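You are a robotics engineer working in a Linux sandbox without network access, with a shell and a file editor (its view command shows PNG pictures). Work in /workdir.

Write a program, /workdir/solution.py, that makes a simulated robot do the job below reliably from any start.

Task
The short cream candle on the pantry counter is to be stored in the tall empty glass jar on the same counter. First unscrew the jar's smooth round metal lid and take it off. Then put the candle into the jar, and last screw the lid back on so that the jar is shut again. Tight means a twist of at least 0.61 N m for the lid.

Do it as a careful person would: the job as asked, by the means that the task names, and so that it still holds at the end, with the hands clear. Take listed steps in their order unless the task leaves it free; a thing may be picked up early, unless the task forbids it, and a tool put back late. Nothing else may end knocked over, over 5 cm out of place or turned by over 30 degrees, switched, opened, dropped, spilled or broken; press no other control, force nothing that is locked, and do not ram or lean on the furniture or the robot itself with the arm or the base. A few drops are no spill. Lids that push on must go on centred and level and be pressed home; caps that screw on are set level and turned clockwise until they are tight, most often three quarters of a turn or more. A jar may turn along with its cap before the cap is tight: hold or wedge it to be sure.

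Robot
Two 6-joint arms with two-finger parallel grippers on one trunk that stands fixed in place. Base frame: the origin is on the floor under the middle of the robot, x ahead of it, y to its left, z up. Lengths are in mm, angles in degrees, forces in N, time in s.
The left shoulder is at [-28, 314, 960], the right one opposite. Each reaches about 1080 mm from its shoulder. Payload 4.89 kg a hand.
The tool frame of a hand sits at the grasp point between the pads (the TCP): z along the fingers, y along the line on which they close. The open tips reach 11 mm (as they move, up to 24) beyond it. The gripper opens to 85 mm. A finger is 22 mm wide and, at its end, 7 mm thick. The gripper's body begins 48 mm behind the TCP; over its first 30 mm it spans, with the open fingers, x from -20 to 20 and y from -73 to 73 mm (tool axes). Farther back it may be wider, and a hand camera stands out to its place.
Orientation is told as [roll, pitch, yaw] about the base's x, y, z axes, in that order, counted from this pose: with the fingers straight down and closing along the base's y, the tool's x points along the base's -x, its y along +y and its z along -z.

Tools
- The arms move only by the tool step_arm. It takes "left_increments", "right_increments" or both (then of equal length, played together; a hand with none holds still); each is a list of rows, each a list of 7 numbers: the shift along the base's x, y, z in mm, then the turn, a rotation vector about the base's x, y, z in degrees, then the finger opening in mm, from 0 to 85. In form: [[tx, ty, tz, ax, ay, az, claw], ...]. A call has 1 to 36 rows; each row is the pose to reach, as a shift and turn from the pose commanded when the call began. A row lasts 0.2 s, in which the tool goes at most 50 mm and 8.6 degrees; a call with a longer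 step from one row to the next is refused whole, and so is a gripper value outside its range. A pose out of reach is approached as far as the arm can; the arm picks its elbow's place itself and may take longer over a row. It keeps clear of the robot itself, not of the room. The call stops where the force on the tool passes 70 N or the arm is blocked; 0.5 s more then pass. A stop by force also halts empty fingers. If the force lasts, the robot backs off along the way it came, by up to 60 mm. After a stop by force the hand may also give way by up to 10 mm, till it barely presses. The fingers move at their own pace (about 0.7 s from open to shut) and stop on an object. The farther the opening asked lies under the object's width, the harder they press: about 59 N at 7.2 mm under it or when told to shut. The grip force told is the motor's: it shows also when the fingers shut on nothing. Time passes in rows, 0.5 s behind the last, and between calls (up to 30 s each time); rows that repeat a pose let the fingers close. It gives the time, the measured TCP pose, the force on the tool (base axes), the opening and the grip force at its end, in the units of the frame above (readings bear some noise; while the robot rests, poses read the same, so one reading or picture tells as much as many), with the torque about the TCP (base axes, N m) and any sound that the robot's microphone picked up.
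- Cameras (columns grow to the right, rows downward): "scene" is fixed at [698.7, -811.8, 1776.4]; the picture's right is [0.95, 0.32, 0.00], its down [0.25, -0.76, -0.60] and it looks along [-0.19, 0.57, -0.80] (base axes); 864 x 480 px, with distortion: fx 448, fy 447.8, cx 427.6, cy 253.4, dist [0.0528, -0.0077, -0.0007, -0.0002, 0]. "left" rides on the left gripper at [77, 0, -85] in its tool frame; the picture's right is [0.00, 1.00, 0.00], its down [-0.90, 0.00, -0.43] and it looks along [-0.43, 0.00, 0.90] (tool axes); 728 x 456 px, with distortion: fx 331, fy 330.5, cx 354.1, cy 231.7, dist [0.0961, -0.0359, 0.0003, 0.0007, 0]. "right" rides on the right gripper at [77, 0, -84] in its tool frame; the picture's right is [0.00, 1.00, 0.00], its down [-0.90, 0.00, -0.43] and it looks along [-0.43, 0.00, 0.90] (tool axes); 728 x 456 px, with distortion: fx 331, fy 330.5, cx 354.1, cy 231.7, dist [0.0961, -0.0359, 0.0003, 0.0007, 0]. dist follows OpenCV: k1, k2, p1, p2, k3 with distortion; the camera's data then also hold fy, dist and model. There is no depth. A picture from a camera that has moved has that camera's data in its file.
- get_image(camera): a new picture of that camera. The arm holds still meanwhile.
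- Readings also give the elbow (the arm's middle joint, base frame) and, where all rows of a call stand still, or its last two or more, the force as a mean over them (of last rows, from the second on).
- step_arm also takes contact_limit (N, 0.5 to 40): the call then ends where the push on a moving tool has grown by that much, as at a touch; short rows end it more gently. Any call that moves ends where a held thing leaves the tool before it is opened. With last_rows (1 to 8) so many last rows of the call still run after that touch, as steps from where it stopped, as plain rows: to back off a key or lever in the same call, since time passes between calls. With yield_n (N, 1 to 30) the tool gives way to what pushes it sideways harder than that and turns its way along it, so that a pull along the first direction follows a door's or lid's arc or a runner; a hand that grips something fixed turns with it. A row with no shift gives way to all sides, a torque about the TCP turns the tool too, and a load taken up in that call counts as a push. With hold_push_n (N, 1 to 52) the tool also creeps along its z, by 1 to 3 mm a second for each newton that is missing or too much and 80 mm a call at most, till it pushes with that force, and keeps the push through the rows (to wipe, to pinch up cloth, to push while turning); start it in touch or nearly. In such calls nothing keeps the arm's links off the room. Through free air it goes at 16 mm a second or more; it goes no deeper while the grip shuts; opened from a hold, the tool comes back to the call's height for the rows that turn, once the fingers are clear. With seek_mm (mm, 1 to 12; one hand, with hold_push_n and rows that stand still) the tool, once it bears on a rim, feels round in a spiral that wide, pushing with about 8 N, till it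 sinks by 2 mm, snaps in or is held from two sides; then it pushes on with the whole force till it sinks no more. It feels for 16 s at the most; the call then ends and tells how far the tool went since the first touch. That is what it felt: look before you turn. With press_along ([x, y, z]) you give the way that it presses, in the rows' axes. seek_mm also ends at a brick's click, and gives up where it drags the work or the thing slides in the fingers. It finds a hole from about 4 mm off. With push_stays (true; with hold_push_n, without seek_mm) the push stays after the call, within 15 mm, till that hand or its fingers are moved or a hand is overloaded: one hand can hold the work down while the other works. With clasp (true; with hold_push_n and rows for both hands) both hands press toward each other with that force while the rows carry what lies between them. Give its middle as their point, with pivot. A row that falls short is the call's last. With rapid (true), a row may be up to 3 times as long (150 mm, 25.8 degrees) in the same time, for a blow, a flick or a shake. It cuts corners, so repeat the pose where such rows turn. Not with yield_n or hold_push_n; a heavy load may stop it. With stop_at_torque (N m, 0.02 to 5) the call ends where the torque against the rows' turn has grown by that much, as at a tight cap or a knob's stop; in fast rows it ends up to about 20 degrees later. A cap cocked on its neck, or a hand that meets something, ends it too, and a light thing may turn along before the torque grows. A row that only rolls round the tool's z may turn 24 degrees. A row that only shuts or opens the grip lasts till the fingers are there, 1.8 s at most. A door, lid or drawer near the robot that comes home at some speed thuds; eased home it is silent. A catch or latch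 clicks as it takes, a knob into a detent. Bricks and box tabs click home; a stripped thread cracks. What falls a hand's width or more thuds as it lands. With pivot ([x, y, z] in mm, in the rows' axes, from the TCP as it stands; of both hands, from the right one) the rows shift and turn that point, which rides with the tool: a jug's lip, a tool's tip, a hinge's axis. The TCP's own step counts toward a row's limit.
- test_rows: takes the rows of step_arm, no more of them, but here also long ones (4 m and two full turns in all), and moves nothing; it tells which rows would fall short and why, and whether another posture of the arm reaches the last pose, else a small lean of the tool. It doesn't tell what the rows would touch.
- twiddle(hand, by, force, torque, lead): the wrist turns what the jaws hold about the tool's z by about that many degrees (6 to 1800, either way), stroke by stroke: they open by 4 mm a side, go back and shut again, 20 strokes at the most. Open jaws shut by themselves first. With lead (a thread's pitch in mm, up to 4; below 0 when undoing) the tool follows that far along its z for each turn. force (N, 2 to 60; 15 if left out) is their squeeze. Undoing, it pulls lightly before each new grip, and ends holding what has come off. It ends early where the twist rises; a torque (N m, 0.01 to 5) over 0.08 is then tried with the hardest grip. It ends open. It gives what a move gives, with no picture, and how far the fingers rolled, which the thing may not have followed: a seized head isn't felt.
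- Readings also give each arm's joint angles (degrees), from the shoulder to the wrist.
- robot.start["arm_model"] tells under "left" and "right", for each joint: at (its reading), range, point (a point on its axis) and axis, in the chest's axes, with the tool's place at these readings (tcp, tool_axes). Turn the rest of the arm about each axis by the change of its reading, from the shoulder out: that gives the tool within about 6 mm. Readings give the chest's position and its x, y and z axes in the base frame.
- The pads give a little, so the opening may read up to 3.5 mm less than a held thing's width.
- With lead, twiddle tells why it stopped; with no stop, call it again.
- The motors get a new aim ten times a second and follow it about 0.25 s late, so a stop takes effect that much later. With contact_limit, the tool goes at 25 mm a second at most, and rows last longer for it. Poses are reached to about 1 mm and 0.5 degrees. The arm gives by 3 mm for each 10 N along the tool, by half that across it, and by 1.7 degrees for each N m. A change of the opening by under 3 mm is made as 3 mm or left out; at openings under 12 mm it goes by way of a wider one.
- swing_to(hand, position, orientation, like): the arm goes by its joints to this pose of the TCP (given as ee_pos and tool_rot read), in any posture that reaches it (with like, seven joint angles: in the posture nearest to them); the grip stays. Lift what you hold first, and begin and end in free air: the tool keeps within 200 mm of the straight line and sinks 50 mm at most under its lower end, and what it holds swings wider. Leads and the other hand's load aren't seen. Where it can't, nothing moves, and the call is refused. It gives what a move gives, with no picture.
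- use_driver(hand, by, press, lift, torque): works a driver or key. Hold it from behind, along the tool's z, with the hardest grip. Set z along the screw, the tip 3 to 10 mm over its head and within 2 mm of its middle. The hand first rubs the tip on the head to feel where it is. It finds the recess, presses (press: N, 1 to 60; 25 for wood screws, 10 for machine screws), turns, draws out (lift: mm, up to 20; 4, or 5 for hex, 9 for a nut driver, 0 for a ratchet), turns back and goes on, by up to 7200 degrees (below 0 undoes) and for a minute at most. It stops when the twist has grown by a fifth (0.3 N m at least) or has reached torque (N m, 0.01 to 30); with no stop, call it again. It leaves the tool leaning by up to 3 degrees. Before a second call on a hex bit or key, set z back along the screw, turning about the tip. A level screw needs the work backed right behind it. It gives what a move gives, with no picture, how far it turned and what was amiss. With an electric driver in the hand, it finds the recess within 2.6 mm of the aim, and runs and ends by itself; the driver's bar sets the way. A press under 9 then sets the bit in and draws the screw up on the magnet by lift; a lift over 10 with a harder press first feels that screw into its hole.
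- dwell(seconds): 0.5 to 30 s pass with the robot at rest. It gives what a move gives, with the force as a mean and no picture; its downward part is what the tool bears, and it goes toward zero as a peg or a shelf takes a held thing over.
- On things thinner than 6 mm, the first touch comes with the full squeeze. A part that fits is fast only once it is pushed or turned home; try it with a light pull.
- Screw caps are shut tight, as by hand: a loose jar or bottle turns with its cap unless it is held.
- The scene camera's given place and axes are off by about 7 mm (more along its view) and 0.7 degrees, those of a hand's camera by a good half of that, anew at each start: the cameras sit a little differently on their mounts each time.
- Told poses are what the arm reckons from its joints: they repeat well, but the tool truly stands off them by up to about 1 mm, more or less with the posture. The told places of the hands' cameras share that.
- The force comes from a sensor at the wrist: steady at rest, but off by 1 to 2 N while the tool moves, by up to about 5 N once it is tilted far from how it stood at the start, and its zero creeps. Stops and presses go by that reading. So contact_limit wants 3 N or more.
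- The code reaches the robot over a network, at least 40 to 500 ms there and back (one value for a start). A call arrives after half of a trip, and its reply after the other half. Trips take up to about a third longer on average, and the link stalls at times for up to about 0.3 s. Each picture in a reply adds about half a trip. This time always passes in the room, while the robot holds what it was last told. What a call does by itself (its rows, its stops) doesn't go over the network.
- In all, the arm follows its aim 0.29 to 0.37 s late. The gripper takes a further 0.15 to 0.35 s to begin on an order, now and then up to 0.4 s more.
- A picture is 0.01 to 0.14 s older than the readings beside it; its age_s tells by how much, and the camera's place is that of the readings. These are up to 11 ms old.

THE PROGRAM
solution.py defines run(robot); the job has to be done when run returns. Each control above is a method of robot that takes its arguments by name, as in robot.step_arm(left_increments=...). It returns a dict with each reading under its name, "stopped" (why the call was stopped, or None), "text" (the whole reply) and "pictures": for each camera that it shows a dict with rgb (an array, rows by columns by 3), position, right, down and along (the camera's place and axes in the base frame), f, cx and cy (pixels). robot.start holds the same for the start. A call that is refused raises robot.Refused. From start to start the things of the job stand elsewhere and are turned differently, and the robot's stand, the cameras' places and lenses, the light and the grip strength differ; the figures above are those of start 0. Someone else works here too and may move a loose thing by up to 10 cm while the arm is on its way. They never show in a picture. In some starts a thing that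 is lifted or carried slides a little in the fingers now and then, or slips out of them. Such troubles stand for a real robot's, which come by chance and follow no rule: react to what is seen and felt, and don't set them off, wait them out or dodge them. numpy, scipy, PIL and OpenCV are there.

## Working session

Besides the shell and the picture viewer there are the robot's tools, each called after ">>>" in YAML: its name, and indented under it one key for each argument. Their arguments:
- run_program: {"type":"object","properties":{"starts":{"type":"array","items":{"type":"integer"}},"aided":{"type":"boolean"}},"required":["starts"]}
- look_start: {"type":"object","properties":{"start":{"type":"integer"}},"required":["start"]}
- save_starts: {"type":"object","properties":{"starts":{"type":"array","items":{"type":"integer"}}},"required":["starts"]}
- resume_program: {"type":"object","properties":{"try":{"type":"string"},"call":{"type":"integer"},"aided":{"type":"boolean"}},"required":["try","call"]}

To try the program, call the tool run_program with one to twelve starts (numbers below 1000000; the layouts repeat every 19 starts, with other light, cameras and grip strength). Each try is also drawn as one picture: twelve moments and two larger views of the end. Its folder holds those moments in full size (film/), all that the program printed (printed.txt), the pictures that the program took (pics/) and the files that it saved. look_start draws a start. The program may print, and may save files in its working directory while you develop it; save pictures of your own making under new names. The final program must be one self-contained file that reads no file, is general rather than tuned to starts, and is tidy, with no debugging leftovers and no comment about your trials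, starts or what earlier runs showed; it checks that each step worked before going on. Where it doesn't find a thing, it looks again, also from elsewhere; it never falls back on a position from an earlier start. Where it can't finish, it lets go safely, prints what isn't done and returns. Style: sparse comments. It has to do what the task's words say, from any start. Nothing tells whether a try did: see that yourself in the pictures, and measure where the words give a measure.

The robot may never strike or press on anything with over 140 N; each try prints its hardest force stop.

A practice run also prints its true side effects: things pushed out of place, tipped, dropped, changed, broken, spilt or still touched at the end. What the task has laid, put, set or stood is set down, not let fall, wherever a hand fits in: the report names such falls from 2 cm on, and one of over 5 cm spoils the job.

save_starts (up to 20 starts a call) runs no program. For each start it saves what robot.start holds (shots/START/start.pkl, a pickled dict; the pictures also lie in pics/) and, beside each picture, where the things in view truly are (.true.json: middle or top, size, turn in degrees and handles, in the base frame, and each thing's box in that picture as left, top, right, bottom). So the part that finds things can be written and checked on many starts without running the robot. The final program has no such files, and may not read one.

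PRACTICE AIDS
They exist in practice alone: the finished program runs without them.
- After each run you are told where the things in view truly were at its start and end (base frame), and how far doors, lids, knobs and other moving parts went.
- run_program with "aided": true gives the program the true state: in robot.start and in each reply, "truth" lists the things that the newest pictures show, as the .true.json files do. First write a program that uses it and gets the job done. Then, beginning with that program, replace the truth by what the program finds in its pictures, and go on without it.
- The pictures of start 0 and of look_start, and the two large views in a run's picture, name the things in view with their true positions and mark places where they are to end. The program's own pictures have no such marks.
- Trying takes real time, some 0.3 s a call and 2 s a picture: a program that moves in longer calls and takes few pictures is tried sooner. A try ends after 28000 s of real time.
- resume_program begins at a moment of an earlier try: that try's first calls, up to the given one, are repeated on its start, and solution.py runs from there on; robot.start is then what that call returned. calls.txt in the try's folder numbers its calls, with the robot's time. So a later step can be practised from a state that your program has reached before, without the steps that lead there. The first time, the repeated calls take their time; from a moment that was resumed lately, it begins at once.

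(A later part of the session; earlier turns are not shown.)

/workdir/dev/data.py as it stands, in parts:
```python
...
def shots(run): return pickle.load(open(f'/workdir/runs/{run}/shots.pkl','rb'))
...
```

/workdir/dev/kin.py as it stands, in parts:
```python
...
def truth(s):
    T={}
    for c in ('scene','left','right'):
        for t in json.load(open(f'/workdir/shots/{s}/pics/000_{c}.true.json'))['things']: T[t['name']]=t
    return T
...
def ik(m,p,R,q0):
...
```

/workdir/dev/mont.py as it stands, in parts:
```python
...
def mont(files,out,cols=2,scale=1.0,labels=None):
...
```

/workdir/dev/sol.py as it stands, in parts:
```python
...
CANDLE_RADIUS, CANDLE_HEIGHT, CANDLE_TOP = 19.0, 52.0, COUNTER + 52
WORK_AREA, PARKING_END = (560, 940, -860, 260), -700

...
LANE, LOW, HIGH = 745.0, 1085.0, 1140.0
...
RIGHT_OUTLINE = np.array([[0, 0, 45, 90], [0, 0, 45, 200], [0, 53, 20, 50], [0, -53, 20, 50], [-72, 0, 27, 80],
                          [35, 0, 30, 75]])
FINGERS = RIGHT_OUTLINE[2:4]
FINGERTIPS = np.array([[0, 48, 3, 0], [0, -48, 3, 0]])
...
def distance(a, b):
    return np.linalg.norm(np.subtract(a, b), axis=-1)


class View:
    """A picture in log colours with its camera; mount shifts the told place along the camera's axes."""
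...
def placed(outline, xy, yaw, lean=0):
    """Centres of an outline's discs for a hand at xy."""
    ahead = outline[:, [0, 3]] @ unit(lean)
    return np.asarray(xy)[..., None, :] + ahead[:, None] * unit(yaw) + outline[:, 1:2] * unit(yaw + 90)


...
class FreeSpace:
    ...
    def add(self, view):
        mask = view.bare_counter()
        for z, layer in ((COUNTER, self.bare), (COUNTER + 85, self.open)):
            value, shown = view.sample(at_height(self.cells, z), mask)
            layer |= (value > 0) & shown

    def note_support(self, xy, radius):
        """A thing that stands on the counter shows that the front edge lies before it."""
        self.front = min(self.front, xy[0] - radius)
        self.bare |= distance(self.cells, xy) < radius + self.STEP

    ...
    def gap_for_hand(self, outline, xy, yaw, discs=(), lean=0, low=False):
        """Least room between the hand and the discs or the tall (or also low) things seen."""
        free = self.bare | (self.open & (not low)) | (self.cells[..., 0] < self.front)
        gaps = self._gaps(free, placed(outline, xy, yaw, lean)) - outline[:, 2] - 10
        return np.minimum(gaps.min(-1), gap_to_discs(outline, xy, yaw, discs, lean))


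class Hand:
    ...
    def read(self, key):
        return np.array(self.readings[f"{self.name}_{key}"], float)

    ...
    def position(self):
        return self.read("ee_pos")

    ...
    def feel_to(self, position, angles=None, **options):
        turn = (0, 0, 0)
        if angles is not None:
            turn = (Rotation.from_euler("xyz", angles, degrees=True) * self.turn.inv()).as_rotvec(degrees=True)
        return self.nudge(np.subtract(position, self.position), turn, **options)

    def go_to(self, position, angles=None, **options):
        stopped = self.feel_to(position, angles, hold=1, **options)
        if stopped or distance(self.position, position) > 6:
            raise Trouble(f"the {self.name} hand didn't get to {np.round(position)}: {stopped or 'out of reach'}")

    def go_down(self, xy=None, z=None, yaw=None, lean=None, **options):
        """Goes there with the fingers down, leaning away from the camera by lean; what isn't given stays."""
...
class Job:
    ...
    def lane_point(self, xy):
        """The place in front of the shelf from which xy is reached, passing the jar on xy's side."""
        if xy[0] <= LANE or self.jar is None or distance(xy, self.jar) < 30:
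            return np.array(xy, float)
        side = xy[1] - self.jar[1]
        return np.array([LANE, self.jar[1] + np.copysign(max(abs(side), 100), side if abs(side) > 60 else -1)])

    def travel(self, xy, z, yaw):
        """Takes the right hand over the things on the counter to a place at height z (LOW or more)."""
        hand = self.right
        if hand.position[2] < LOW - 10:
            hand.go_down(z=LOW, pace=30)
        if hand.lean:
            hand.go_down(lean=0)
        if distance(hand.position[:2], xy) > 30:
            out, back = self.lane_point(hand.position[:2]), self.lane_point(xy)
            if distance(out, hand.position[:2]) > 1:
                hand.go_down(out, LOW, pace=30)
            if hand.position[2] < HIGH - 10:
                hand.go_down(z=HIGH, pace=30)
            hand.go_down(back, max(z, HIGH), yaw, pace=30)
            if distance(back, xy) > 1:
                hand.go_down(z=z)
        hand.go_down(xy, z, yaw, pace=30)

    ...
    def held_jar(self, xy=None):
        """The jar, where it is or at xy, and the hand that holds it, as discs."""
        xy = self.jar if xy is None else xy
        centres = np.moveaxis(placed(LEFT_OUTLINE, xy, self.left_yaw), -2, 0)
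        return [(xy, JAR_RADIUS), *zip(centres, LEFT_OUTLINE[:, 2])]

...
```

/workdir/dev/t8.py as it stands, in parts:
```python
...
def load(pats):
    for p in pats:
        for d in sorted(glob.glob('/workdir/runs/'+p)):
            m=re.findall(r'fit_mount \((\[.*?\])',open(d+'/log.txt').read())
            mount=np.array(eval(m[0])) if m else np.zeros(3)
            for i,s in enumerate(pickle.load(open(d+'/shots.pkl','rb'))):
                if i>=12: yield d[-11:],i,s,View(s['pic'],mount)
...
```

```bash
cd /workdir/dev; sed -n 760,990p sol.py; cat mk.sh; cat x5.py; cat wrap.py; cat kin.py
```

```text
            yield from sorted(found, key=lambda seen: -seen.score)

    def plan_grip(self, seen, places, failed):
        """The jar's place and the right hand's yaw and lean that leave most room at the thing."""
        if seen.wick is None:
            yaws = np.arange(-STROKE_END, STROKE_END + 1, 5)
            grips = [(yaw, lean) for yaw in yaws for lean in (0, -SIDE_LEAN, SIDE_LEAN) if lean * unit(yaw)[0] < 7]
        else:
            grips = [(yaw, 0) for yaw in wrapped(seen.wick + np.array([0, 180])) if abs(yaw) <= 125]
        tried = [grip for xy, *grip in failed if distance(xy, seen.xy) < 20]
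        shifts, plans = distance(places, self.jar), []
        for yaw, lean in grips:
            gaps = self.space.gap_for_hand(RIGHT_OUTLINE, seen.xy, yaw, self.held_jar(places), lean)
            tips = self.space.gap_for_hand(FINGERTIPS, seen.xy, yaw, low=True)
            repeats = sum(abs(yaw - old_yaw) < 35 and lean == old_lean for old_yaw, old_lean in tried)
            merit = (np.minimum(gaps, 10) + 0.3 * np.clip(gaps - 10, 0, 15) + 0.5 * min(tips, 5) - 0.03 * abs(yaw)
                     - (12 if tried else 28) * (lean != 0) - 30 * repeats - 9 * (shifts > 0) - 0.03 * shifts)
            plans.append((merit.max(), places[merit.argmax()], yaw, lean))
        return max(plans, key=lambda plan: plan[0])[1:]

    def reach_for(self, thing, seen, yaw, lean):
        """Comes down on the thing, looking again on the way, and grips it; tells how it lay, or None."""
        hand = self.right
        self.travel(self.lane_point(seen.xy), LOW, yaw)
        if lean:
            hand.go_down(lean=lean)
        aside = 0.2 * lean * unit(yaw)
        for z in (LOW, *[thing.tops[seen.fallen] + HOVER] * 3):
            touched = hand.feel_to([*(seen.xy + aside), z], pace=5, hold=1, contact_limit=8)
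            found = self.see(thing, self.look(), around(seen.xy, 160), seen.xy)
            if found is None:
                return None
            self.loose[thing] = found.xy
            moved = distance(found.xy, seen.xy) > 0.8 * thing.radius
            if touched or moved or (found.wick is None) != (seen.wick is None):
                return None
            if found.wick is not None and abs(wrapped(2 * (found.wick - yaw))) > 30:
                return None
            seen = found
            if z < LOW and distance(seen.xy + aside, hand.position[:2]) < 4:
                hand.go_down(seen.xy + aside)
                if hand.feel_height(thing.grips[seen.fallen] + 0.15 * abs(lean), force=5, pace=3):
                    return None
                if hand.grasp(2 * thing.radius):
                    return seen
                hand.set_claw(OPEN)
                return None
        return None

    def take(self, thing):
        """Takes the thing straight from above; what has fallen or is hemmed in is first set up on a free place."""
        hand, failed = self.right, []
        for _ in range(14):
            seen = next((seen for seen in self.sightings(thing)
                         if sum(distance(seen.xy, xy) < 25 for xy, *_ in failed) < 5), None)
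            if seen is None:
                raise Trouble(f"the {thing.name} wasn't found")
            self.loose[thing] = seen.xy
            place, yaw, lean = self.plan_grip(seen, self.jar_places(), failed)
            self.shift_jar(place)
            gripped = self.reach_for(thing, seen, yaw, lean)
            if gripped is None:
                failed.append((seen.xy, yaw, lean))
            elif gripped.fallen or hand.lean:
                # The wick, or else the leaning wrist, is to point to the robot.
                ahead = hand.lean > 0 if gripped.wick is None else abs(wrapped(gripped.wick - hand.yaw)) < 90
                with suppress(Slipped):
                    self.park(thing, (TURN_YAW - 180 * ahead,), gripped.fallen)
                    if gripped.fallen:
                        self.turn_over(thing)
                hand.set_claw(OPEN)
            else:
                return
        raise Trouble(f"the {thing.name} couldn't be picked up")

    # The candle

    def candle_in_jar(self):
        """Looks into the jar, which also checks where its mouth is."""
        self.travel(self.jar + [0, -60], HIGH - 30, -STROKE_END)
        view = self.look()
        mouth = spot_mouth(view, self.jar)
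        if mouth is not None and distance(mouth, self.jar) > 2.5:
            self.jar = mouth
        return any(score > 0.25 for score, _ in spot_candle(view, CANDLE_TOP + 4, around(self.jar, 42)))

    def store_candle(self):
        hand, deepest = self.right, JAR_TOP + 24.5
        for _ in range(6):
            self.take(CANDLE)
            landed = False
            with suppress(Slipped):
                self.travel(self.jar, HIGH, hand.yaw)
                hand.feel_height(deepest, pace=3)
                if hand.position[2] < deepest + 6:
                    hand.set_claw(2 * CANDLE_RADIUS + 14)
                    landed = "thud" in self.readings["text"]
                    hand.go_down(z=HIGH - 30, pace=15)
                else:
                    hand.go_down(z=HIGH, pace=15)
                    self.park(CANDLE)
            hand.set_claw(OPEN)
            over_jar = distance(hand.position[:2], self.jar) < 70
            if self.candle_in_jar() and over_jar or landed:
                del self.loose[CANDLE]
                return
        raise Trouble("the candle didn't get into the jar")

    # Shutting the jar

    def held_lid(self):
        face = self.right.position[2] - LID_GRIP
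        return spot_lid(self.look(), (face - 4, face + 3), around(self.right.position, 60))

    def seat_lid(self):
        """Sets the held lid level on the neck; where it won't sit, parks it for a new grip."""
        hand = self.right
        self.travel(self.jar, LID_TOP + 40, STROKE_END)
        for _ in range(3):
            lid = self.held_lid()
            in_hand = None if lid is None else lid.centre - hand.position
            if lid is None or lid.lean > 3.5 or np.hypot(*in_hand[:2]) > 9 or not -14 < in_hand[2] < -1:
                break
            seated = [*self.jar, LID_TOP + LID_RISE] - in_hand
            hand.go_down(seated[:2], seated[2] + 13, STROKE_END, pace=8)
            hand.settle(seated[:2])
            hand.feel_height(seated[2] - 5, force=3, pace=1)
            if hand.position[2] > seated[2] + 3.5:
                hand.nudge(hold=1, hold_push_n=6, seek_mm=4)
            if sits_on_neck(self.held_lid()):
                hand.set_claw(OPEN)
                return
            hand.feel_height(LID_TOP + 40, force=10)
        print("The lid sits badly in the fingers and is gripped anew.")
        self.park(LID)

    def screw_down(self, top):
        """Turns the seated lid till it is tight; tells the turn made and the twist reached."""
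        hand, turned = self.right, 0
        for _ in range(6):
            rest = self.grip_lid_on_jar(max(top - turned * LEAD / 360, LID_TOP), STROKE_END)
            start = hand.yaw
            stopped = hand.nudge(turn=[0, 0, -STROKE_END - start], spin=5, hold_push_n=5, stop_at_torque=0.2)
            twists = [hand.read("ft_torque")[2] - rest]
            stalled = False
            while stopped and twists[-1] < TIGHT and hand.yaw > -STROKE_END - 5 and not stalled:
                hand.nudge(turn=[0, 0, -3], hold=2)
                twists.append(hand.read("ft_torque")[2] - rest)
                stalled = len(twists) > 5 and twists[-1] > TIGHT_ENOUGH and twists[-1] < twists[-5] + 0.05
            turned += start - hand.yaw
            hand.set_claw(OPEN)
            if twists[-1] >= TIGHT or stalled:
                break
        return turned, twists[-1]

    def shut_jar(self):
        hand, lid = self.right, None
        for _ in range(7):
            try:
                if lid is None:
                    self.take(LID)
                    self.seat_lid()
                else:
                    self.grip_loose_lid(lid)
                    self.park(LID)
            except Slipped:
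                hand.set_claw(OPEN)
            lid = self.check_neck()
            if sits_on_neck(lid):
                break
        else:
            raise Trouble("the lid couldn't be set on the jar")
        self.jar = lid.centre[:2]
        turned, twist = self.screw_down(lid.centre[2])
        print(f"The lid was turned by {turned:.0f} degrees to a twist of {twist:.2f} N m.")
        hand.go_down(z=LID_TOP + HOVER, pace=10)
        hand.go_down(yaw=0)
        lid = self.lid_on_jar()
        if twist < TIGHT_ENOUGH or not sits_on_neck(lid) or lid.centre[2] > LID_TOP + 2.5:
            raise Trouble("the lid isn't tight")

    # Beginning and end

    def take_stations(self):
        self.left.go_down((430, 330), 1240, 0)
        self.right.go_down((640, -520), 1230, 0)
        self.readings.update(self.robot.swing_to(hand="left", position=[450, 200, 1120], orientation=sideways(-35),
                                                 like=[20, 10, 0, 120, 40, -70, 0]))

    def let_go(self):
        """Sets down whatever is still held, puts the jar back where it stood and takes both hands away."""
        hand = self.right
        with suppress(Trouble):
            if hand.carrying:
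                self.park(CANDLE if hand.holds(2 * CANDLE_RADIUS) else LID)
        with suppress(Slipped):
            if hand.carrying:
                hand.feel_height(COUNTER, pace=3)
        hand.set_claw(OPEN)
        try:
            self.travel((540, -420), 1200, 0)
        finally:
            if self.jar_home is not None:
                self.shift_jar(self.jar_home)
            if self.left_yaw is not None:
                self.release_jar()


def sideways(yaw):
    """Roll, pitch and yaw of a hand that points level toward yaw with its camera on top."""
    return [180.0, 90.0, float(yaw)]


def run(robot):
    job = Job(robot)
    steps = [("getting ready", job.take_stations), ("finding the jar", job.find_jar), ("holding the jar", job.hold_jar),
             ("taking the lid off", job.open_jar), ("putting the candle in", job.store_candle),
             ("screwing the lid on", job.shut_jar)]
    try:
        while steps:
            steps[0][1]()
            steps.pop(0)
        print("The candle is in the jar and the lid is tight.")
    except (Trouble, robot.Refused) as trouble:
        print(f"Stopped, as {trouble}. Not done: {', '.join(name for name, _ in steps)}.")
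    try:
        job.let_go()
    except (Trouble, robot.Refused) as trouble:
        print(f"The hands couldn't be taken clear: {trouble}")
#!/bin/sh
# mk.sh dev [save] | final
cd /workdir/dev
if [ "$1" = final ]; then cp sol.py ../solution.py; else (cat sol.py wrap.py; echo "SAVE = ${2:-0}"; [ -n "$3" ] && cat $3) > ../solution.py; fi
python -m py_compile ../solution.py && rm -rf ../__pycache__

MOUNTS = {(663, -71): ([-2.5, 3.6, 0.4], 1), (695, -251): ([-1.2, 1.7, -0.7], 0), (668, -147): ([-1.7, 2.6, 3.5], 0), (659, 93): ([-3.9, 1.2, 13.0], 0),
          (682, -239): ([-1.8, 0.9, -4.0], 0), (700, -172): ([2.3, 4.9, -7.6], 0), (696, -237): ([0.1, 1.9, -2.4], 0)}
def _run(robot):
    job = Job(robot); job.left.claw = 0
    job.jar = job.jar_home = job.left.position[:2]
    key = min(MOUNTS, key=lambda k: distance(k, job.jar))
    job.mount = np.array(MOUNTS[key][0])
    z = job.left.turn.apply([0, 0, -1]); job.left_yaw = 5 * round(np.degrees(np.arctan2(z[1], z[0])) / 5)
    print(key, job.jar, job.left_yaw)
    job.space.note_support(job.jar, 41)
    for v in job.survey(): pass
    for yaw in (0, 85):
        job.travel(job.jar, LID_TOP + HOVER, yaw); job.look()
    try:
        if not MOUNTS[key][1]: job.store_candle()
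        job.shut_jar()
    except Trouble as t:
        print('TROUBLE', t)
    job.let_go()


# ---- dev wrapper
import sys, pickle, traceback
_LOG = []
def _log(*a):
    _LOG.append(' '.join(map(str, a)))
    open('log.txt', 'a').write(_LOG[-1] + '\n')
def _r(v, n=1):
    return np.round(np.array(v, float), n).tolist()
class _Spy:
    def __init__(s, r):
        s._r = r; s.start = r.start; s.Refused = r.Refused; s.n = 0; s.T = {}; s.pics = []
    def __getattr__(s, name):
        def call(**k):
            s.n += 1
            st = [f.name for f in traceback.extract_stack()[:-1] if f.name not in ('nudge', 'feel_to', 'go_to', 'go_down', 'run', '_run', '<module>', '<listcomp>', '_run_code', '_run_module_as_main', 'travel', 'look', 'set_claw', 'feel_height', 'lid_on_jar', '<genexpr>', 'views_from', 'grasp')][-2:]
            rep = getattr(s._r, name)(**k)
            t = rep.get('truth')
            if t:
                for x in (t['things'] if isinstance(t, dict) else t): s.T[x['name']] = x
            tr = ' '.join('%s%s/%s/%s' % (n[0] if n != 'empty jar' else 'j', [int(v) for v in s.T[n]['centre']], s.T[n].get('yaw'), s.T[n].get('tilt')) for n in ('empty jar', 'lid', 'candle') if n in s.T)
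            if name == 'get_image':
                _log(s.n, 'PIC', len(s.pics), '>'.join(st), tr)
                s.pics.append(dict(pic=rep['pictures'][k['camera']], truth=dict(s.T), tag='>'.join(st), n=s.n, cam=k['camera']))
            else:
                h = 'left' if 'left_increments' in k or k.get('hand') == 'left' else 'right'
                extra = [l for l in rep['text'].split('\n') if l and not l.startswith(('left', 'right', 'chest', 'time', 'stopped'))]
                _log(s.n, h[0].upper(), '>'.join(st), {a: b for a, b in k.items() if 'increments' not in a} or '', 't%.0f' % rep['time_s'], _r(rep[h + '_ee_pos']), _r(rep[h + '_tool_rot']),
                     'F', _r(rep[h + '_ft_force']), 'Mz', rep[h + '_ft_torque'][2], 'w', rep[h + '_gripper_width'], rep[h + '_finger_force'], rep.get('stopped') or '', extra or '')
            return rep
        return call
def _spy(fn, fmt):
    def f(*a, **k):
        r = fn(*a, **k)
        _log('     =', fn.__name__, fmt(r))
        return r
    return f
spot_lid = _spy(spot_lid, lambda l: l and (_r(l.centre), 'lean %.1f score %.0f' % (l.lean, l.score)))
spot_candle = _spy(spot_candle, lambda c: [(round(s, 2), _r(x, 0)) for s, x in c])
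fit_mount = _spy(fit_mount, lambda r: (_r(r[0]), '%.2f' % r[1]))
Job.parking_place = _spy(Job.parking_place, lambda r: (_r(r[0], 0), float(r[1])))
Job.plan_grip = _spy(Job.plan_grip, lambda r: (_r(r[0], 0), float(r[1]), float(r[2])))
Job.see = _spy(Job.see, lambda r: r and (round(float(r.score),2), _r(r.xy), r.fallen, r.wick and int(r.wick)))
spot_mouth = _spy(spot_mouth, lambda r: r is not None and _r(r))
_run = run
def run(robot):
    spy = _Spy(robot)
    try:
        _run(spy)
    finally:
        if SAVE: pickle.dump(spy.pics, open('shots.pkl', 'wb'))
import numpy as np,pickle,json
from scipy.spatial.transform import Rotation as Rot
from scipy.optimize import least_squares
def load(s): return pickle.load(open(f'/workdir/shots/{s}/start.pkl','rb'))
def truth(s):
    T={}
    for c in ('scene','left','right'):
        for t in json.load(open(f'/workdir/shots/{s}/pics/000_{c}.true.json'))['things']: T[t['name']]=t
    return T
def fk(m,q):
    R=np.eye(3);t=np.zeros(3);pts=[]
    for i in range(7):
        p=np.array(m['point'][i]);a=np.array(m['axis'][i])
        pts.append(R@p+t+[0,0,960])
        if np.linalg.norm(a)<.5: continue
        r=Rot.from_rotvec(a/np.linalg.norm(a)*np.radians(q[i]-m['at'][i])).as_matrix()
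        t=t+R@(p-r@p);R=R@r
    return R@np.array(m['tcp'])+t+[0,0,960],R@np.array(m['tool_axes']).T,np.array(pts)
def ik(m,p,R,q0):
    idx=[0,1,3,4,5,6]
    def f(x):
        q=np.zeros(7);q[idx]=x
        P,Q,_=fk(m,q)
        return np.r_[P-p,Rot.from_matrix(Q@R.T).as_rotvec()*300]
    r=least_squares(f,np.array(q0,float)[idx])
    q=np.zeros(7);q[idx]=r.x
    return q,np.abs(r.fun).max()
def side(yaw,pitch=0):
    z=np.array([np.cos(np.radians(yaw))*np.cos(np.radians(pitch)),np.sin(np.radians(yaw))*np.cos(np.radians(pitch)),-np.sin(np.radians(pitch))])
    y=np.array([np.sin(np.radians(yaw)),-np.cos(np.radians(yaw)),0])
    return np.c_[np.cross(y,z),y,z]
import cv2
def Kof(c): return np.array([[c['f'],0,c['cx']],[0,c['fy'],c['cy']],[0,0,1.]])
def Rof(c): return np.array([c['right'],c['down'],c['along']],float)
def ray(c,uv):
    n=cv2.undistortPoints(np.array(uv,float).reshape(-1,1,2),Kof(c),np.array(c['dist'],float)).reshape(-1,2)
    return np.c_[n,np.ones(len(n))]@Rof(c)
def onz(c,uv,z):
    d=ray(c,uv);p=np.array(c['position'])
    return p+d*((z-p[2])/d[:,2])[:,None]
def proj(c,P):
    q=(np.asarray(P,float)-c['position'])@Rof(c).T
    x=q[...,0]/q[...,2];y=q[...,1]/q[...,2];r=x*x+y*y
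    k1,k2,p1,p2,k3=c['dist'];g=1+r*(k1+r*(k2+r*k3))
    return np.stack([c['f']*(x*g+2*p1*x*y+p2*(r+2*x*x))+c['cx'],c['fy']*(y*g+p1*(r+2*y*y)+2*p2*x*y)+c['cy']],-1)
def ortho(c,z=875,xr=(520,1150),yr=(-950,450),s=1.5):
    X,Y=np.meshgrid(np.arange(xr[1],xr[0],-s),np.arange(yr[1],yr[0],-s),indexing='ij')
    uv=proj(c,np.stack([X,Y,np.full_like(X,z)],-1)).astype(np.float32)
    return cv2.remap(c['rgb'][...,::-1].copy(),uv[...,0],uv[...,1],cv2.INTER_LINEAR)
```

```bash
cd /workdir/dev; cat lg.sh; ./lg.sh 034_start77 50 80 220; cat t18.py | head -60; cat t19.py | head -80
```

```text
#!/bin/sh
# lg.sh run [from] [to]
sed 's/\.0\b//g; s/, /,/g; s/stopped in row/STOP/; s/the force on the tool changed by as much as was asked.*/touch/; s/contact_limit/cl/' /workdir/runs/$1/log.txt | awk -v a=${2:-0} -v b=${3:-9999} '$1+0>0{n=$1+0} n>=a&&n<=b' | cut -c1-${4:-220}
50 R park>_nudge2  t103 [727,-320,893.3] [0.1,0.1,-0.1] F [-0.2,0.2,0.6] Mz 0.04 w 84.8 0.2  
51 R park>_nudge2  t104 [727,-320,933.4] [0.1,0.1,-0.1] F [0.3,0.6,0] Mz 0.02 w 84.8 0.1  
52 R sightings>_nudge2  t106 [726.5,-319.6,1084.8] [0.1,0.1,-0.1] F [0.5,-0.1,-0.3] Mz 0 w 84.8 0.1  
53 R sightings>_nudge2  t108 [726.5,-320,1139.9] [-0.5,-0.3,-0.1] F [-0.6,0.5,0] Mz 0.01 w 84.8 0.1  
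54 R sightings>_nudge2  t109 [745.2,-290.8,1140.2] [0.1,0.1,-0.1] F [0,-0.1,0] Mz 0.02 w 84.8 0.1  
55 R sightings>_nudge2  t110 [744.7,-290.8,1085] [0.1,0.2,-0.1] F [0.8,0.4,-0.5] Mz 0.04 w 84.8 0.1  
56 PIC 13 take>sightings j[700,-173,962]/168/0 l[727,-320,882]/63/0 c[843,-287,901]/154/0
     = spot_candle [(0.65,[842,-288])]
     = see (0.65,[842,-288],False,None)
     = plan_grip ([700,-173],25,0)
57 R reach_for>_nudge2  t113 [745.2,-288.2,1085] [-0.1,-0.1,25.3] F [0.1,0.1,-0.1] Mz 0.03 w 84.8 0.1  
58 R reach_for>_nudge2 {'cl': 8} t118 [842.2,-287.9,1085] [-0.1,-0.1,25.2] F [-0.4,0.7,0.1] Mz 0.03 w 84.8 0  
59 PIC 14 take>reach_for j[700,-173,962]/168/0 l[727,-320,882]/63/0 c[843,-287,901]/154/0
     = spot_candle [(0.73,[842,-288])]
     = see (0.73,[842,-288],False,None)
60 R reach_for>_nudge2 {'cl': 8} t124 [842.3,-288.3,955.2] [-0.1,-0.1,25.2] F [-0.5,0.2,0.8] Mz 0.03 w 84.8 0  
61 PIC 15 take>reach_for j[700,-173,962]/168/0 l[727,-320,882]/63/0 c[900,-209,901]/159/0
     = spot_candle [(0.25,[902,-208]),(0.16,[828,-256])]
     = see (0.41,[918,-193],True,44)
62 R sightings>_nudge2  t126 [842,-288.4,1084.6] [-0.1,-0.2,25.2] F [-0.2,-0.1,-0.1] Mz 0.02 w 84.8 0  
63 R sightings>_nudge2  t128 [745.2,-288.4,1084.6] [0.2,0.2,25.2] F [0,0.3,0.1] Mz 0.04 w 84.8 0  
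64 R sightings>_nudge2  t129 [744.9,-288.2,1140.9] [-0.1,-0.2,25.2] F [-0.1,1.2,0] Mz 0.02 w 84.8 0.1  
65 R sightings>_nudge2  t131 [744.9,-193,1139.6] [0.2,0.3,-0.2] F [0.1,0.4,0.3] Mz 0.03 w 84.8 0  
66 R sightings>_nudge2  t132 [745,-193,1084.6] [-0.4,-0.1,0.3] F [0.7,0.2,0.2] Mz 0.03 w 84.8 0  
67 PIC 16 take>sightings j[700,-173,962]/168/0 l[727,-320,882]/63/0 c[900,-209,901]/159/0
     = spot_candle [(0.75,[900,-211])]
     = see (0.75,[900,-211],False,None)
     = plan_grip ([700,-173],45,0)
68 R reach_for>_nudge2  t134 [744.8,-192.8,1140.1] [0.1,-0.3,0.3] F [0.1,0,-0.3] Mz 0.03 w 84.8 0  
69 R reach_for>_nudge2  t136 [744.9,-273.3,1139.8] [0.2,0.2,45] F [-0.4,0.6,0] Mz 0.03 w 84.8 0.1  
70 R reach_for>_nudge2  t138 [745.3,-273.4,1085.4] [-0.1,0.2,44.9] F [0.2,-0.1,0.9] Mz 0.04 w 84.8 0  
71 R reach_for>_nudge2 {'cl': 8} t144 [877.5,-220,1084.7] [-0.2,-0.1,45] F [0.2,0.1,-0.1] Mz 0.02 w 84.8 0.1  
72 PIC 17 take>reach_for j[700,-173,962]/168/0 l[727,-320,882]/63/0 c[900,-209,901]/159/0
     = spot_candle [(0.74,[899,-210])]
     = see (0.74,[899,-210],False,None)
73 R reach_for>_nudge2 {'cl': 8} t150 [892.1,-212.7,993.8] [-0.6,-0.1,44.7] F [-1.8,1.2,0.3] Mz 0 w 84.8 0.1 STOP 22 (right hand): touch
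74 PIC 18 take>reach_for j[700,-173,962]/168/0 l[727,-320,882]/63/0 c[900,-209,901]/159/0
     = spot_candle [(0.74,[900,-210]),(0.18,[774,-127]),(0.16,[848,-234])]
     = see (0.74,[900,-210],False,None)
75 R sightings>_nudge2  t151 [891.6,-213.1,1052.4] [0,-0.4,44.7] F [-0.3,0.6,0.1] Mz 0.02 w 84.8 0  
76 PIC 19 take>sightings j[700,-173,962]/168/0 l[727,-320,882]/63/0 c[900,-209,901]/159/0
     = spot_candle [(0.74,[900,-210])]
     = see (0.74,[900,-210],False,None)
     = plan_grip ([700,-173],50,-20)
77 R reach_for>_nudge2  t152 [889.6,-212.9,1058.7] [0,-0.4,44.7] F [-0.1,0.8,-0.1] Mz 0.03 w 84.8 0.1  
78 R let_go>_nudge2  t154 [889.4,-213.3,1058.9] [0,-0.4,44.7] F [0.1,0.6,-0.1] Mz 0.03 w 84.8 0.1  
79 R let_go>_nudge2  t155 [887.2,-213.9,1067.6] [-0.4,-0.6,44.7] F [0,0.7,0.3] Mz 0 w 84.8 0.1  
80 L release_jar>_nudge2  t157 [699.9,-171.7,975.1] [-18.5,89.6,126.6] F [1,3.7,4.9] Mz -0.7 w 85.1 0.1  
import pickle,glob,re,numpy as np,sys
from sol import *
class Rb: start={}
out=[]
seenl={}
for d in sorted(glob.glob('/workdir/runs/0[123]*')):
    try: log=open(d+'/log.txt').read(); m=re.findall(r'fit_mount \((\[.*?\])',log); mount=np.array(eval(m[0])); assert len(mount)==3
    except Exception: continue
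    name=d.split('/')[-1]; n=int(name.split('start')[1])
    if name[:3] in('020','021') or int(name[:3])<14: continue
    try: S=pickle.load(open(d+'/shots.pkl','rb'))
    except Exception: continue
    if len(S)<12: continue
    jar=np.array(eval(re.findall(r'spot_lid \((\[.*?\])',log.split('fit_mount')[1])[0])[:2])
    j=Job(Rb()); views=[]
    for i,s in enumerate(S[:12]):
        if 'unscrew' in s['tag'] or 'hold' in s['tag'] or i<6:
            v=View(s['pic'],mount*(i>=6)); j.space.add(v)
            if i<6: views.append(v)
    j.jar=jar; j.space.note_support(jar,41)
    yaws=np.arange(-50,1,5); gaps=np.array([j.space.gap_for_hand(LEFT_OUTLINE,jar,y) for y in yaws]); j.left_yaw=yaws[np.argmax(np.minimum(gaps,8)-0.1*abs(yaws+35))]
    c=max([(a,x) for v in views for a,x in spot_candle(v,CANDLE_TOP,WORK_AREA) if a>.25 and distance(x,jar)>50],key=lambda t:t[0],default=None)
    if c: j.loose[CANDLE]=c[1]; j.space.note_support(c[1],19)
    out.append((n,j.space.__dict__,j.jar,j.left_yaw,c and c[1]))
pickle.dump(out,open('spaces.pkl','wb')); print(len(out))
import pickle,numpy as np
from sol import *
class Rb: start={}
done=set()
for n,sp,jar,ly,c in sorted(pickle.load(open('spaces.pkl','rb')),key=lambda t:(t[0]%19,t[0])):
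    if n in done: continue
    done.add(n)
    j=Job(Rb()); j.space.__dict__.update(sp); j.jar=jar; j.left_yaw=ly
    if c is not None: j.loose[CANDLE]=c
    xy,yaw=j.parking_place(LID,[],(0,45,85,-45),False); j.loose[LID]=xy
    g=gap_to_discs(RIGHT_OUTLINE,xy,yaw,j.held_jar()); t='L%d s%d park %s y%d jar%.0f ctr%.0f'%(n%19,n,xy.round().astype(int),yaw,g,j.space.gap_on_counter(xy[None])[0]-33.5)
    if c is not None:
        p,y,l=j.plan_grip(Seen(1,c),j.jar_places(),[])
        t+=' c%.0f | grip y%d l%d sh%.0f soft%.0f jar%.0f'%(distance(c,xy),y,l,distance(p,jar),j.space.gap_for_hand(RIGHT_OUTLINE,c,y,lean=l),gap_to_discs(RIGHT_OUTLINE,c,y,j.held_jar(p),l))
        if l: t+=' up-best%.0f'%max(j.space.gap_for_hand(RIGHT_OUTLINE,c,y,j.held_jar()) for y in range(-85,86,5))
    p,y,l=j.plan_grip(Seen(1,xy),j.jar_places(),[]); t+=' | lid y%d l%d sh%.0f'%(y,l,distance(p,jar))
    print(t)
```

```bash
cd /workdir/runs/034_start77; ls; ls pics | head -40; cat printed.txt | tail -20; cat /workdir/dev/mont.py; python - <<'E'
import pickle
s=pickle.load(open('/workdir/shots/1/start.pkl','rb'))
import pprint
pprint.pprint(s['arm_model']['right'])
print([k for k in s])
E
```

```text
calls.txt
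film
film.png
log.txt
pics
printed.txt
shots.pkl
solution.py
000_left.json
000_left.png
000_right.json
000_right.png
000_scene.json
000_scene.png
006_right.json
006_right.png
010_right.json
010_right.png
014_right.json
014_right.png
017_right.json
017_right.png
020_right.json
020_right.png
022_right.json
022_right.png
023_right.json
023_right.png
028_right.json
028_right.png
030_right.json
030_right.png
033_right.json
033_right.png
035_right.json
035_right.png
045_right.json
045_right.png
060_right.json
060_right.png
072_right.json
072_right.png
076_right.json
076_right.png
079_right.json
079_right.png
086_right.json
086_right.png
Stopped, as the right hand didn't get to [ 892. -213. 1085.]: out of reach. Not done: putting the candle in, screwing the lid on.
The hands couldn't be taken clear: the right hand didn't get to [ 889. -213. 1085.]: out of reach
import cv2,numpy as np,sys
def mont(files,out,cols=2,scale=1.0,labels=None):
    ims=[]
    for i,f in enumerate(files):
        im=cv2.imread(f) if isinstance(f,str) else f[...,::-1].copy()
        if scale!=1: im=cv2.resize(im,None,fx=scale,fy=scale,interpolation=cv2.INTER_AREA if scale<1 else cv2.INTER_CUBIC)
        if labels: cv2.putText(im,str(labels[i]),(5,20),0,0.7,(0,255,255),2)
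        ims.append(im)
    h=max(i.shape[0] for i in ims);w=max(i.shape[1] for i in ims)
    rows=(len(ims)+cols-1)//cols
    M=np.zeros((rows*h,cols*w,3),np.uint8)
    for k,im in enumerate(ims):
        M[k//cols*h:k//cols*h+im.shape[0],k%cols*w:k%cols*w+im.shape[1]]=im
    cv2.imwrite(out,M)
{'at': [-16.69, -17.67, 0.0, 81.47, 63.89, 89.95, -16.65],
 'axis': [[0.0, 0.0, 1.0],
          [0.2871, 0.9579, 0.0],
          [0.0, 0.0, 0.0],
          [0.2871, 0.9579, 0.0],
          [-0.2871, -0.9579, 0.0],
          [-0.9579, 0.2871, -0.0016],
          [0.0018, 0.0004, -1.0]],
 'point': [[60.0, -420.0, 0.0],
           [99.6, -287.8, 0.0],
           [99.6, -287.8, 0.0],
           [-61.5, -376.3, 405.0],
           [275.4, -477.2, 578.0],
           [311.8, -355.6, 578.0],
           [407.8, -384.3, 478.2]],
 'range': [[-170.0, 170.0],
           [-95.0, 112.0],
           [0.0, 0.0],
           [2.0, 164.0],
           [-66.0, 273.0],
           [-170.0, 170.0],
           [-175.0, 175.0]],
 'slides': [False, False, False, False, False, False, False],
 'tcp': [408.0, -384.2, 336.1],
 'tool_axes': [[-1.0, 0.0006, -0.0018],
               [0.0006, 1.0, 0.0004],
               [0.0018, 0.0004, -1.0]]}
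['stopped', 'text', 'time_s', 'left_ee_pos', 'left_tool_rot', 'left_ft_force', 'left_ft_torque', 'left_gripper_width', 'left_finger_force', 'left_joint angles', 'left_elbow', 'right_ee_pos', 'right_tool_rot', 'right_ft_force', 'right_ft_torque', 'right_gripper_width', 'right_finger_force', 'right_joint angles', 'right_elbow', 'chest position', 'chest axes', 'pictures', 'arm_model']
```

```bash
cd /workdir; python - <<'E'
import sys; sys.path.insert(0,'dev')
from kin import *
import os
for s in range(19):
    if not os.path.exists(f'shots/{s}'): continue
    T=truth(s)
    print(s, {n:[int(v) for v in t['centre'][:2]] for n,t in T.items() if n in('empty jar','candle')})
T=truth(1)
for n,t in T.items(): print(n,{k:v for k,v in t.items() if k not in('box','name')})
E
```

```text
0 {'empty jar': [659, -181], 'candle': [632, -586]}
1 {'empty jar': [700, -172], 'candle': [843, -287]}
2 {'empty jar': [653, -256], 'candle': [651, -404]}
3 {'empty jar': [695, -237], 'candle': [629, -412]}
4 {'empty jar': [657, 7], 'candle': [679, -225]}
5 {'empty jar': [673, -76], 'candle': [654, -388]}
6 {'empty jar': [671, 93], 'candle': [733, -417]}
7 {'empty jar': [695, -251], 'candle': [810, -265]}
8 {'empty jar': [713, -228], 'candle': [690, -553]}
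9 {'empty jar': [658, -55], 'candle': [656, -483]}
10 {'empty jar': [668, -147], 'candle': [703, -255]}
11 {'empty jar': [754, -309], 'candle': [696, -461]}
12 {'empty jar': [699, 24], 'candle': [638, -357]}
13 {'empty jar': [658, 93], 'candle': [727, -245]}
14 {'empty jar': [659, -141], 'candle': [757, -231]}
15 {'empty jar': [682, -240], 'candle': [650, -487]}
16 {'empty jar': [662, -71], 'candle': [708, -473]}
17 {'empty jar': [689, -295], 'candle': [759, -419]}
18 {'empty jar': [646, 19], 'candle': [751, -392]}
empty jar {'centre': [700.0, -172.0, 962.0], 'size': [82.0, 82.0, 174.0], 'yaw': 168.0, 'tilt': 0, 'foot_top_z': [875.0, 1049.0]}
candle {'centre': [843.0, -287.0, 901.0], 'size': [38.0, 38.0, 52.0], 'yaw': 154.0, 'tilt': 0, 'foot_top_z': [875.0, 927.0]}
lid {'centre': [700.0, -172.0, 1045.0], 'size': [67.0, 67.0, 14.0], 'yaw': 168.0, 'tilt': 0, 'foot_top_z': [1038.0, 1052.0]}
```

```bash
cd /workdir/dev; python - <<'E'
from mont import mont
d='/workdir/runs/034_start77/'
mont([d+'pics/000_scene.png',d+'pics/076_right.png',d+'pics/079_right.png',d+'pics/086_right.png'],'/tmp/m.png',2)
E
ls /workdir/runs/034_start77/pics | tail; cat /workdir/shots/1/pics/000_scene.true.json | python -c "
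import json,sys
for t in json.load(sys.stdin)['things']: print(t)"
```

```text
079_right.json
079_right.png
086_right.json
086_right.png
092_right.json
092_right.png
094_right.json
094_right.png
096_right.json
096_right.png
{'name': 'empty jar', 'centre': [700.0, -172.0, 962.0], 'size': [82.0, 82.0, 174.0], 'yaw': 168.0, 'tilt': 0, 'foot_top_z': [875.0, 1049.0], 'box': [464, 297, 513, 381]}
{'name': 'candle', 'centre': [843.0, -287.0, 901.0], 'size': [38.0, 38.0, 52.0], 'yaw': 154.0, 'tilt': 0, 'foot_top_z': [875.0, 927.0], 'box': [543, 398, 570, 437]}
{'name': 'lid', 'centre': [700.0, -172.0, 1045.0], 'size': [67.0, 67.0, 14.0], 'yaw': 168.0, 'tilt': 0, 'foot_top_z': [1038.0, 1052.0], 'box': [471, 279, 510, 308]}
```

View /tmp/m.png

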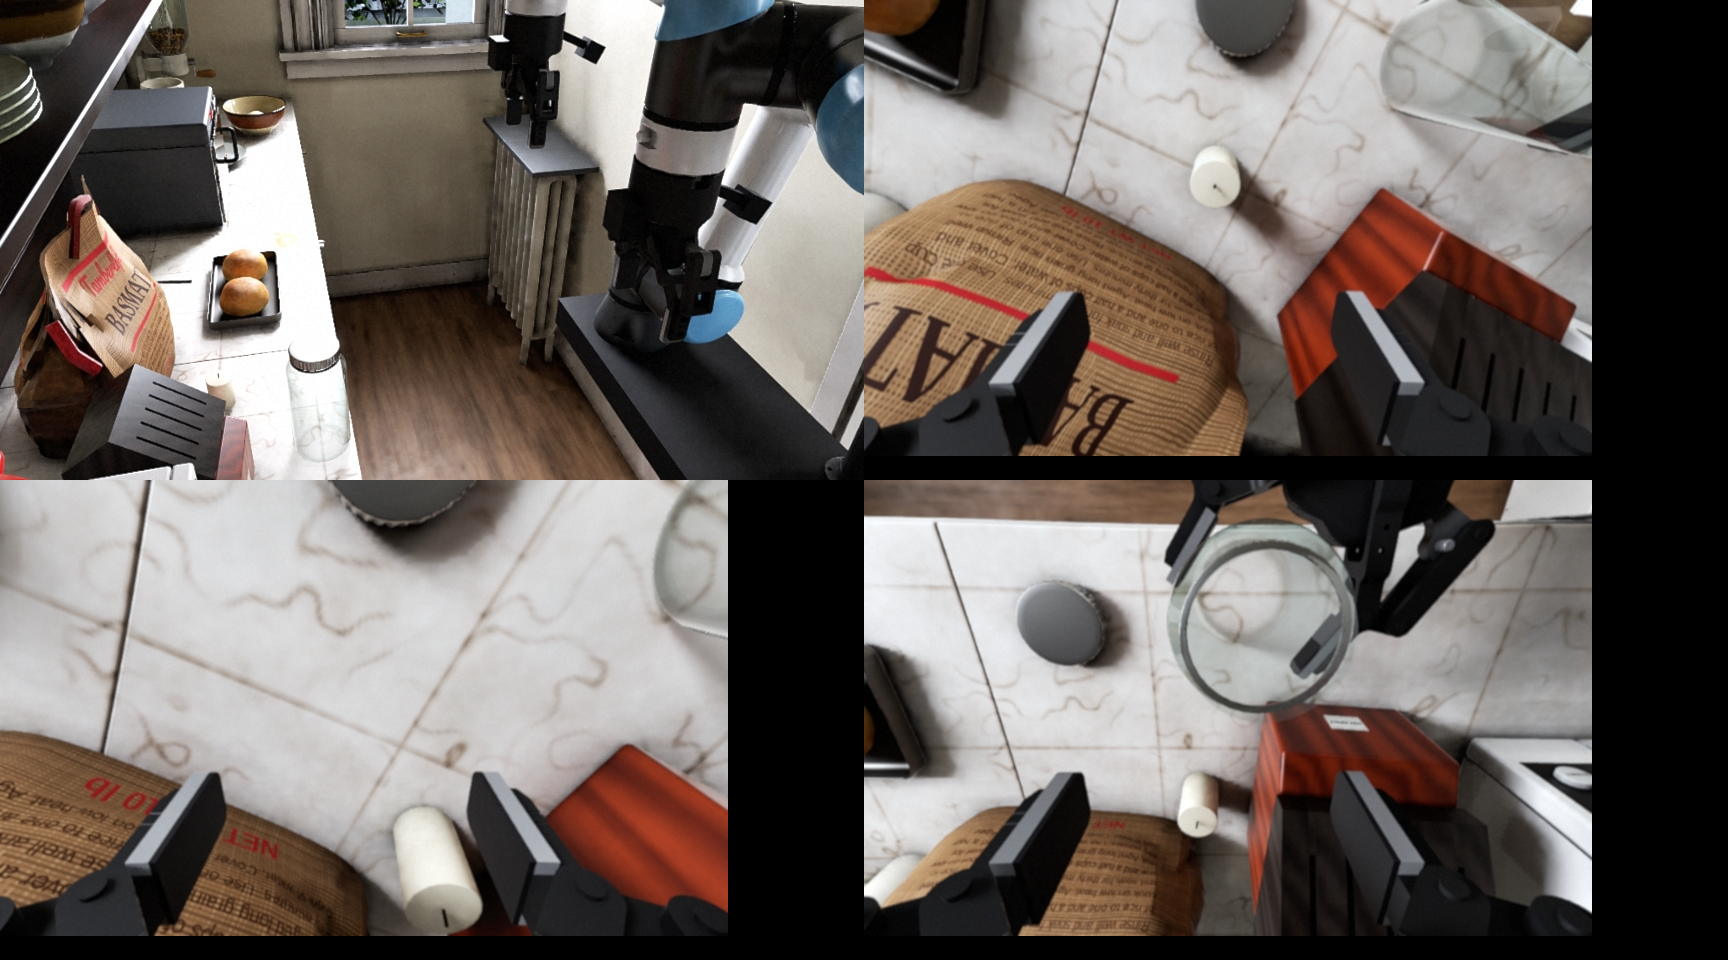

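```bash
cd /workdir/dev; grep fit_mount ../runs/034_start77/log.txt; cat > t20.py <<'E'
import pickle,re,numpy as np,sys
from sol import *
from kin import load,ik
class Rb: start={}
d='/workdir/runs/034_start77'
log=open(d+'/log.txt').read(); mount=np.array(eval(re.findall(r'fit_mount \((\[.*?\])',log)[0]))
S=pickle.load(open(d+'/shots.pkl','rb'))
j=Job(Rb())
for i,s in enumerate(S[:17]):
    if 'park' in s['tag']: continue
    j.space.add(View(s['pic'],mount*(i>=6)))
j.jar=np.array([700.,-173]); j.space.note_support(j.jar,41); j.left_yaw=-35
j.space.note_support(np.array([842,-288]),19)
c=np.array([900.,-210])
im=np.zeros(j.space.bare.shape+(3,),np.uint8); im[...,1]=j.space.bare*200; im[...,2]=j.space.open*200
im=cv2.resize(im[::-1,::-1],None,fx=5,fy=5,interpolation=cv2.INTER_NEAREST)
px=lambda p:(int(260-p[1]),int(940-p[0]))
cv2.circle(im,px(c),19,(255,0,0),2);cv2.circle(im,px(j.jar),41,(255,0,0),2)
cv2.imwrite('/tmp/s.png',im)
for lean in (0,-20,20,45,60):
    r=[(round(float(j.space.gap_for_hand(RIGHT_OUTLINE,c,y,j.held_jar(),lean))),y,round(float(j.space.gap_for_hand(FINGERTIPS,c,y,low=True)))) for y in (range(-85,86,5) if lean<30 else [*range(-155,-90,5),*range(95,156,5)])]
    print(lean,sorted(r)[::-1][:6])
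m=load(1)['arm_model']['right']
for lean,yaw in ((0,45),(-20,45),(45,-145),(45,-135),(45,-155),(45,155),(45,-100),(60,-145)):
  for z in (1085,935):
    R=Rotation.from_euler('xyz',[0,lean,yaw],degrees=True).as_matrix()@np.diag([-1,1,-1])
    q,e=ik(m,np.array([*c,z]),R,[14,30,0,40,60,90,14-yaw]); print(lean,yaw,z,q.round(),round(e,1))
E
python t20.py
```

```text
     = fit_mount ([1.8, 0.9, 3.3], '0.31')
0 [(-11, 45, 11), (-12, 55, 17), (-12, 50, 14), (-13, 60, 21), (-13, 40, 8), (-14, 65, 25)]
-20 [(12, 55, 17), (11, 70, 29), (11, 65, 25), (11, 60, 21), (10, 50, 14), (5, 75, 33)]
20 [(-7, -40, 3), (-8, -45, 6), (-10, -50, 9), (-11, -35, 2), (-14, -55, 12), (-15, -30, 2)]
45 [(14, -140, 8), (13, -115, 25), (12, -110, 29), (11, -120, 21), (11, -135, 11), (10, -125, 17)]
60 [(14, -140, 8), (14, -145, 5), (10, -135, 11), (9, -110, 29), (8, -150, 3), (7, -130, 14)]
0 45 1085 [  5.  64.   0.   0.  66.  90. -40.] 11.3
0 45 935 [  5.  59.   0.  32.  90.  90. -40.] 0.0
-20 45 1085 [  1.  44.   0.  42. 101.  76. -42.] 0.0
-20 45 935 [  1.  47.   0.  59. 121.  76. -42.] 0.0
45 -145 1085 [ -2.  35.   0.  72. 146.  65. 152.] 0.0
45 -145 935 [ -2.  44.   0.  81. 163.  65. 152.] 0.0
45 -135 1085 [ -4.  36.   0.  69. 139.  58. 141.] 0.0
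45 -135 935 [ -4.  45.   0.  78. 156.  58. 141.] 0.0
45 -155 1085 [  0.  34.   0.  74. 150.  73. 162.] 0.0
45 -155 935 [  0.  44.   0.  82. 168.  73. 162.] 0.0
45 155 1085 [  12.   39.    0.   64.  143.  115. -152.] 0.0
45 155 935 [  12.   48.    0.   73.  160.  115. -152.] 0.0
45 -100 1085 [-7. 47.  0. 44. 94. 45. 95.] 0.0
45 -100 935 [ -7.  51.   0.  58. 112.  45.  95.] 0.0
60 -145 1085 [ -4.  36.   0.  81. 170.  57. 158.] 0.0
60 -145 935 [ -4.  48.   0.  85. 187.  57. 158.] 0.0
```

View /tmp/s.png

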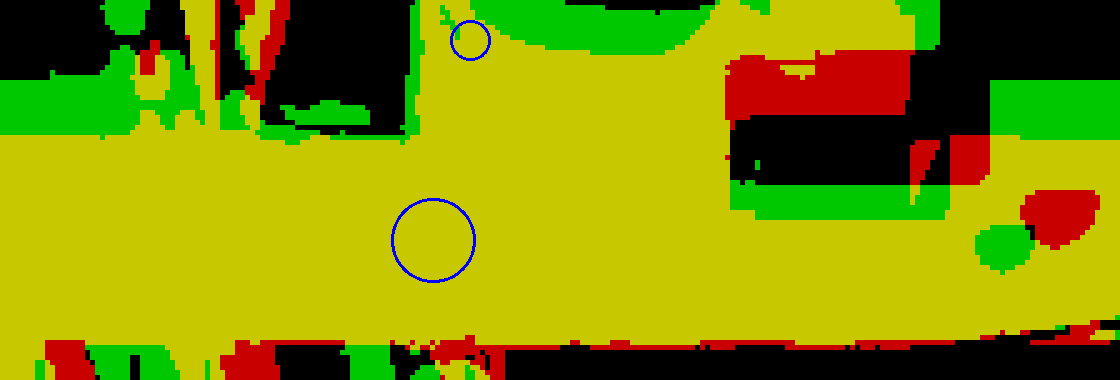

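```bash
cd /workdir/dev; python - <<'E'
s=open('sol.py').read()
def rep(a,b):
    global s
    assert s.count(a)==1,a
    s=s.replace(a,b)
rep("WORK_AREA, PARKING_END = (560, 940, -860, 260), -700","WORK_AREA, PARKING_END = (560, 980, -860, 260), -700\nRIGHT_BASE, REACH = (60.0, -420.0), 840.0")
rep('''    def go_to(self, position, angles=None, **options):
        stopped = self.feel_to(position, angles, hold=1, **options)
        if stopped or distance(self.position, position) > 6:''','''    def go_to(self, position, angles=None, slack=6, **options):
        stopped = self.feel_to(position, angles, hold=1, **options)
        if stopped or distance(self.position, position) > slack:''')
rep('''            hand.go_down(z=LOW, pace=30)
        if hand.lean:
            hand.go_down(lean=0)
        if distance(hand.position[:2], xy) > 30:
            out, back = self.lane_point(hand.position[:2]), self.lane_point(xy)
            if distance(out, hand.position[:2]) > 1:
                hand.go_down(out, LOW, pace=30)
            if hand.position[2] < HIGH - 10:''','''            hand.go_down(z=LOW, pace=30, slack=90)
        out, back = self.lane_point(hand.position[:2]), self.lane_point(xy)
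        if distance(hand.position[:2], xy) > 30 and distance(hand.position[:2], out) > 1:
            hand.go_down(out, LOW, pace=30)
        if hand.lean:
            hand.go_down(lean=0)
        if distance(hand.position[:2], xy) > 30:
            if hand.position[2] < HIGH - 10:''')
rep('''            merit = (np.minimum(gaps, 10) + 0.3 * np.clip(gaps - 10, 0, 15) + 0.5 * min(tips, 5) - 0.03 * abs(yaw)
                     - (12 if tried else 28) * (lean != 0) - 30 * repeats - 9 * (shifts > 0) - 0.03 * shifts)''','''            overreach = max(distance(placed(WRIST, seen.xy, yaw, lean)[0], RIGHT_BASE) - REACH, 0)
            merit = (np.minimum(gaps, 10) + 0.3 * np.clip(gaps - 10, 0, 15) + 0.5 * min(tips, 5) - 0.03 * abs(yaw)
                     - (12 if tried else 28) * (lean != 0) - 30 * repeats - 9 * (shifts > 0) - 0.03 * shifts
                     - overreach)''')
rep("FINGERS = RIGHT_OUTLINE[2:4]","WRIST, FINGERS = RIGHT_OUTLINE[1:2], RIGHT_OUTLINE[2:4]")
open('sol.py','w').write(s)
x=open('x5.py').read().replace("(700, -172): ([2.3, 4.9, -7.6], 0)","(700, -172): ([1.8, 0.9, 3.3], 0)")
open('x5.py','w').write(x)
E
./mk.sh dev 1 x5.py; sed -n 70,80p ../runs/034_start77/calls.txt | cut -c1-150
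```

```text
70 137.6 s step_arm
71 144.2 s step_arm
72 144.3 s get_image
73 149.5 s step_arm
74 149.5 s get_image
75 151.1 s step_arm
76 151.2 s get_image
77 152.5 s step_arm
78 154.0 s step_arm
79 154.9 s step_arm
80 157.2 s step_arm
```

>>> resume_program:
  try: "034_start77"
  call: 67
  aided: true

```text
start 77: the program ran to its end; ended at 377 s after 133 calls; force stops 0; side effects: none; picture: runs/035_start77/film.png
truly, at the start (base frame, mm): empty jar middle [700.0, -172.0, 962.0], turned 168.0 degrees; candle middle [843.0, -287.0, 901.0], turned 154.0 degrees; lid middle [700.0, -172.0, 1045.0], turned 168.0 degrees
truly, at the end (base frame, mm): empty jar middle [700.0, -172.0, 962.0], turned 168.0 degrees; candle middle [900.0, -209.0, 901.0], turned 159.0 degrees; baking cupboard latch middle [645.0, -18.0, 733.0], turned to -0.0 degrees (shut 0.0, open 90.0); microwave start button middle [826.0, 76.0, 949.0], slid to -0.0 (shut 0.0, open 3.0); microwave timer dial middle [819.0, 94.0, 1012.0], turned to 0.0 degrees (shut 0.0, open 180.0); microwave stop button middle [826.0, 113.0, 949.0], slid to -0.0 (shut 0.0, open 3.0); lid middle [727.0, -320.0, 882.0], turned 63.0 degrees; slotted wooden block middle [888.0, -86.0, 975.0], turned -95.0 degrees; bread roll middle [810.0, -545.0, 902.0]
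truly, parts that move: microwave timer dial turns from 0 (shut) to 180 (open) degrees: 0 at the start, 0 to 0 on the way, 0 at the end; microwave stop button slides from 0 (shut) to 3 (open) mm: -0 at the start, -0 to -0 on the way, -0 at the end; microwave door turns from 0 (shut) to 95 (open) degrees: 0 at the start, 0 to 0 on the way, 0 at the end; microwave start button slides from 0 (shut) to 3 (open) mm: -0 at the start, -0 to -0 on the way, -0 at the end; baking cupboard latch turns from 0 (shut) to 90 (open) degrees: -0 at the start, -0 to -0 on the way, -0 at the end
(700, -172) [ 699.8 -171.6] -35
TROUBLE the candle wasn't found
```

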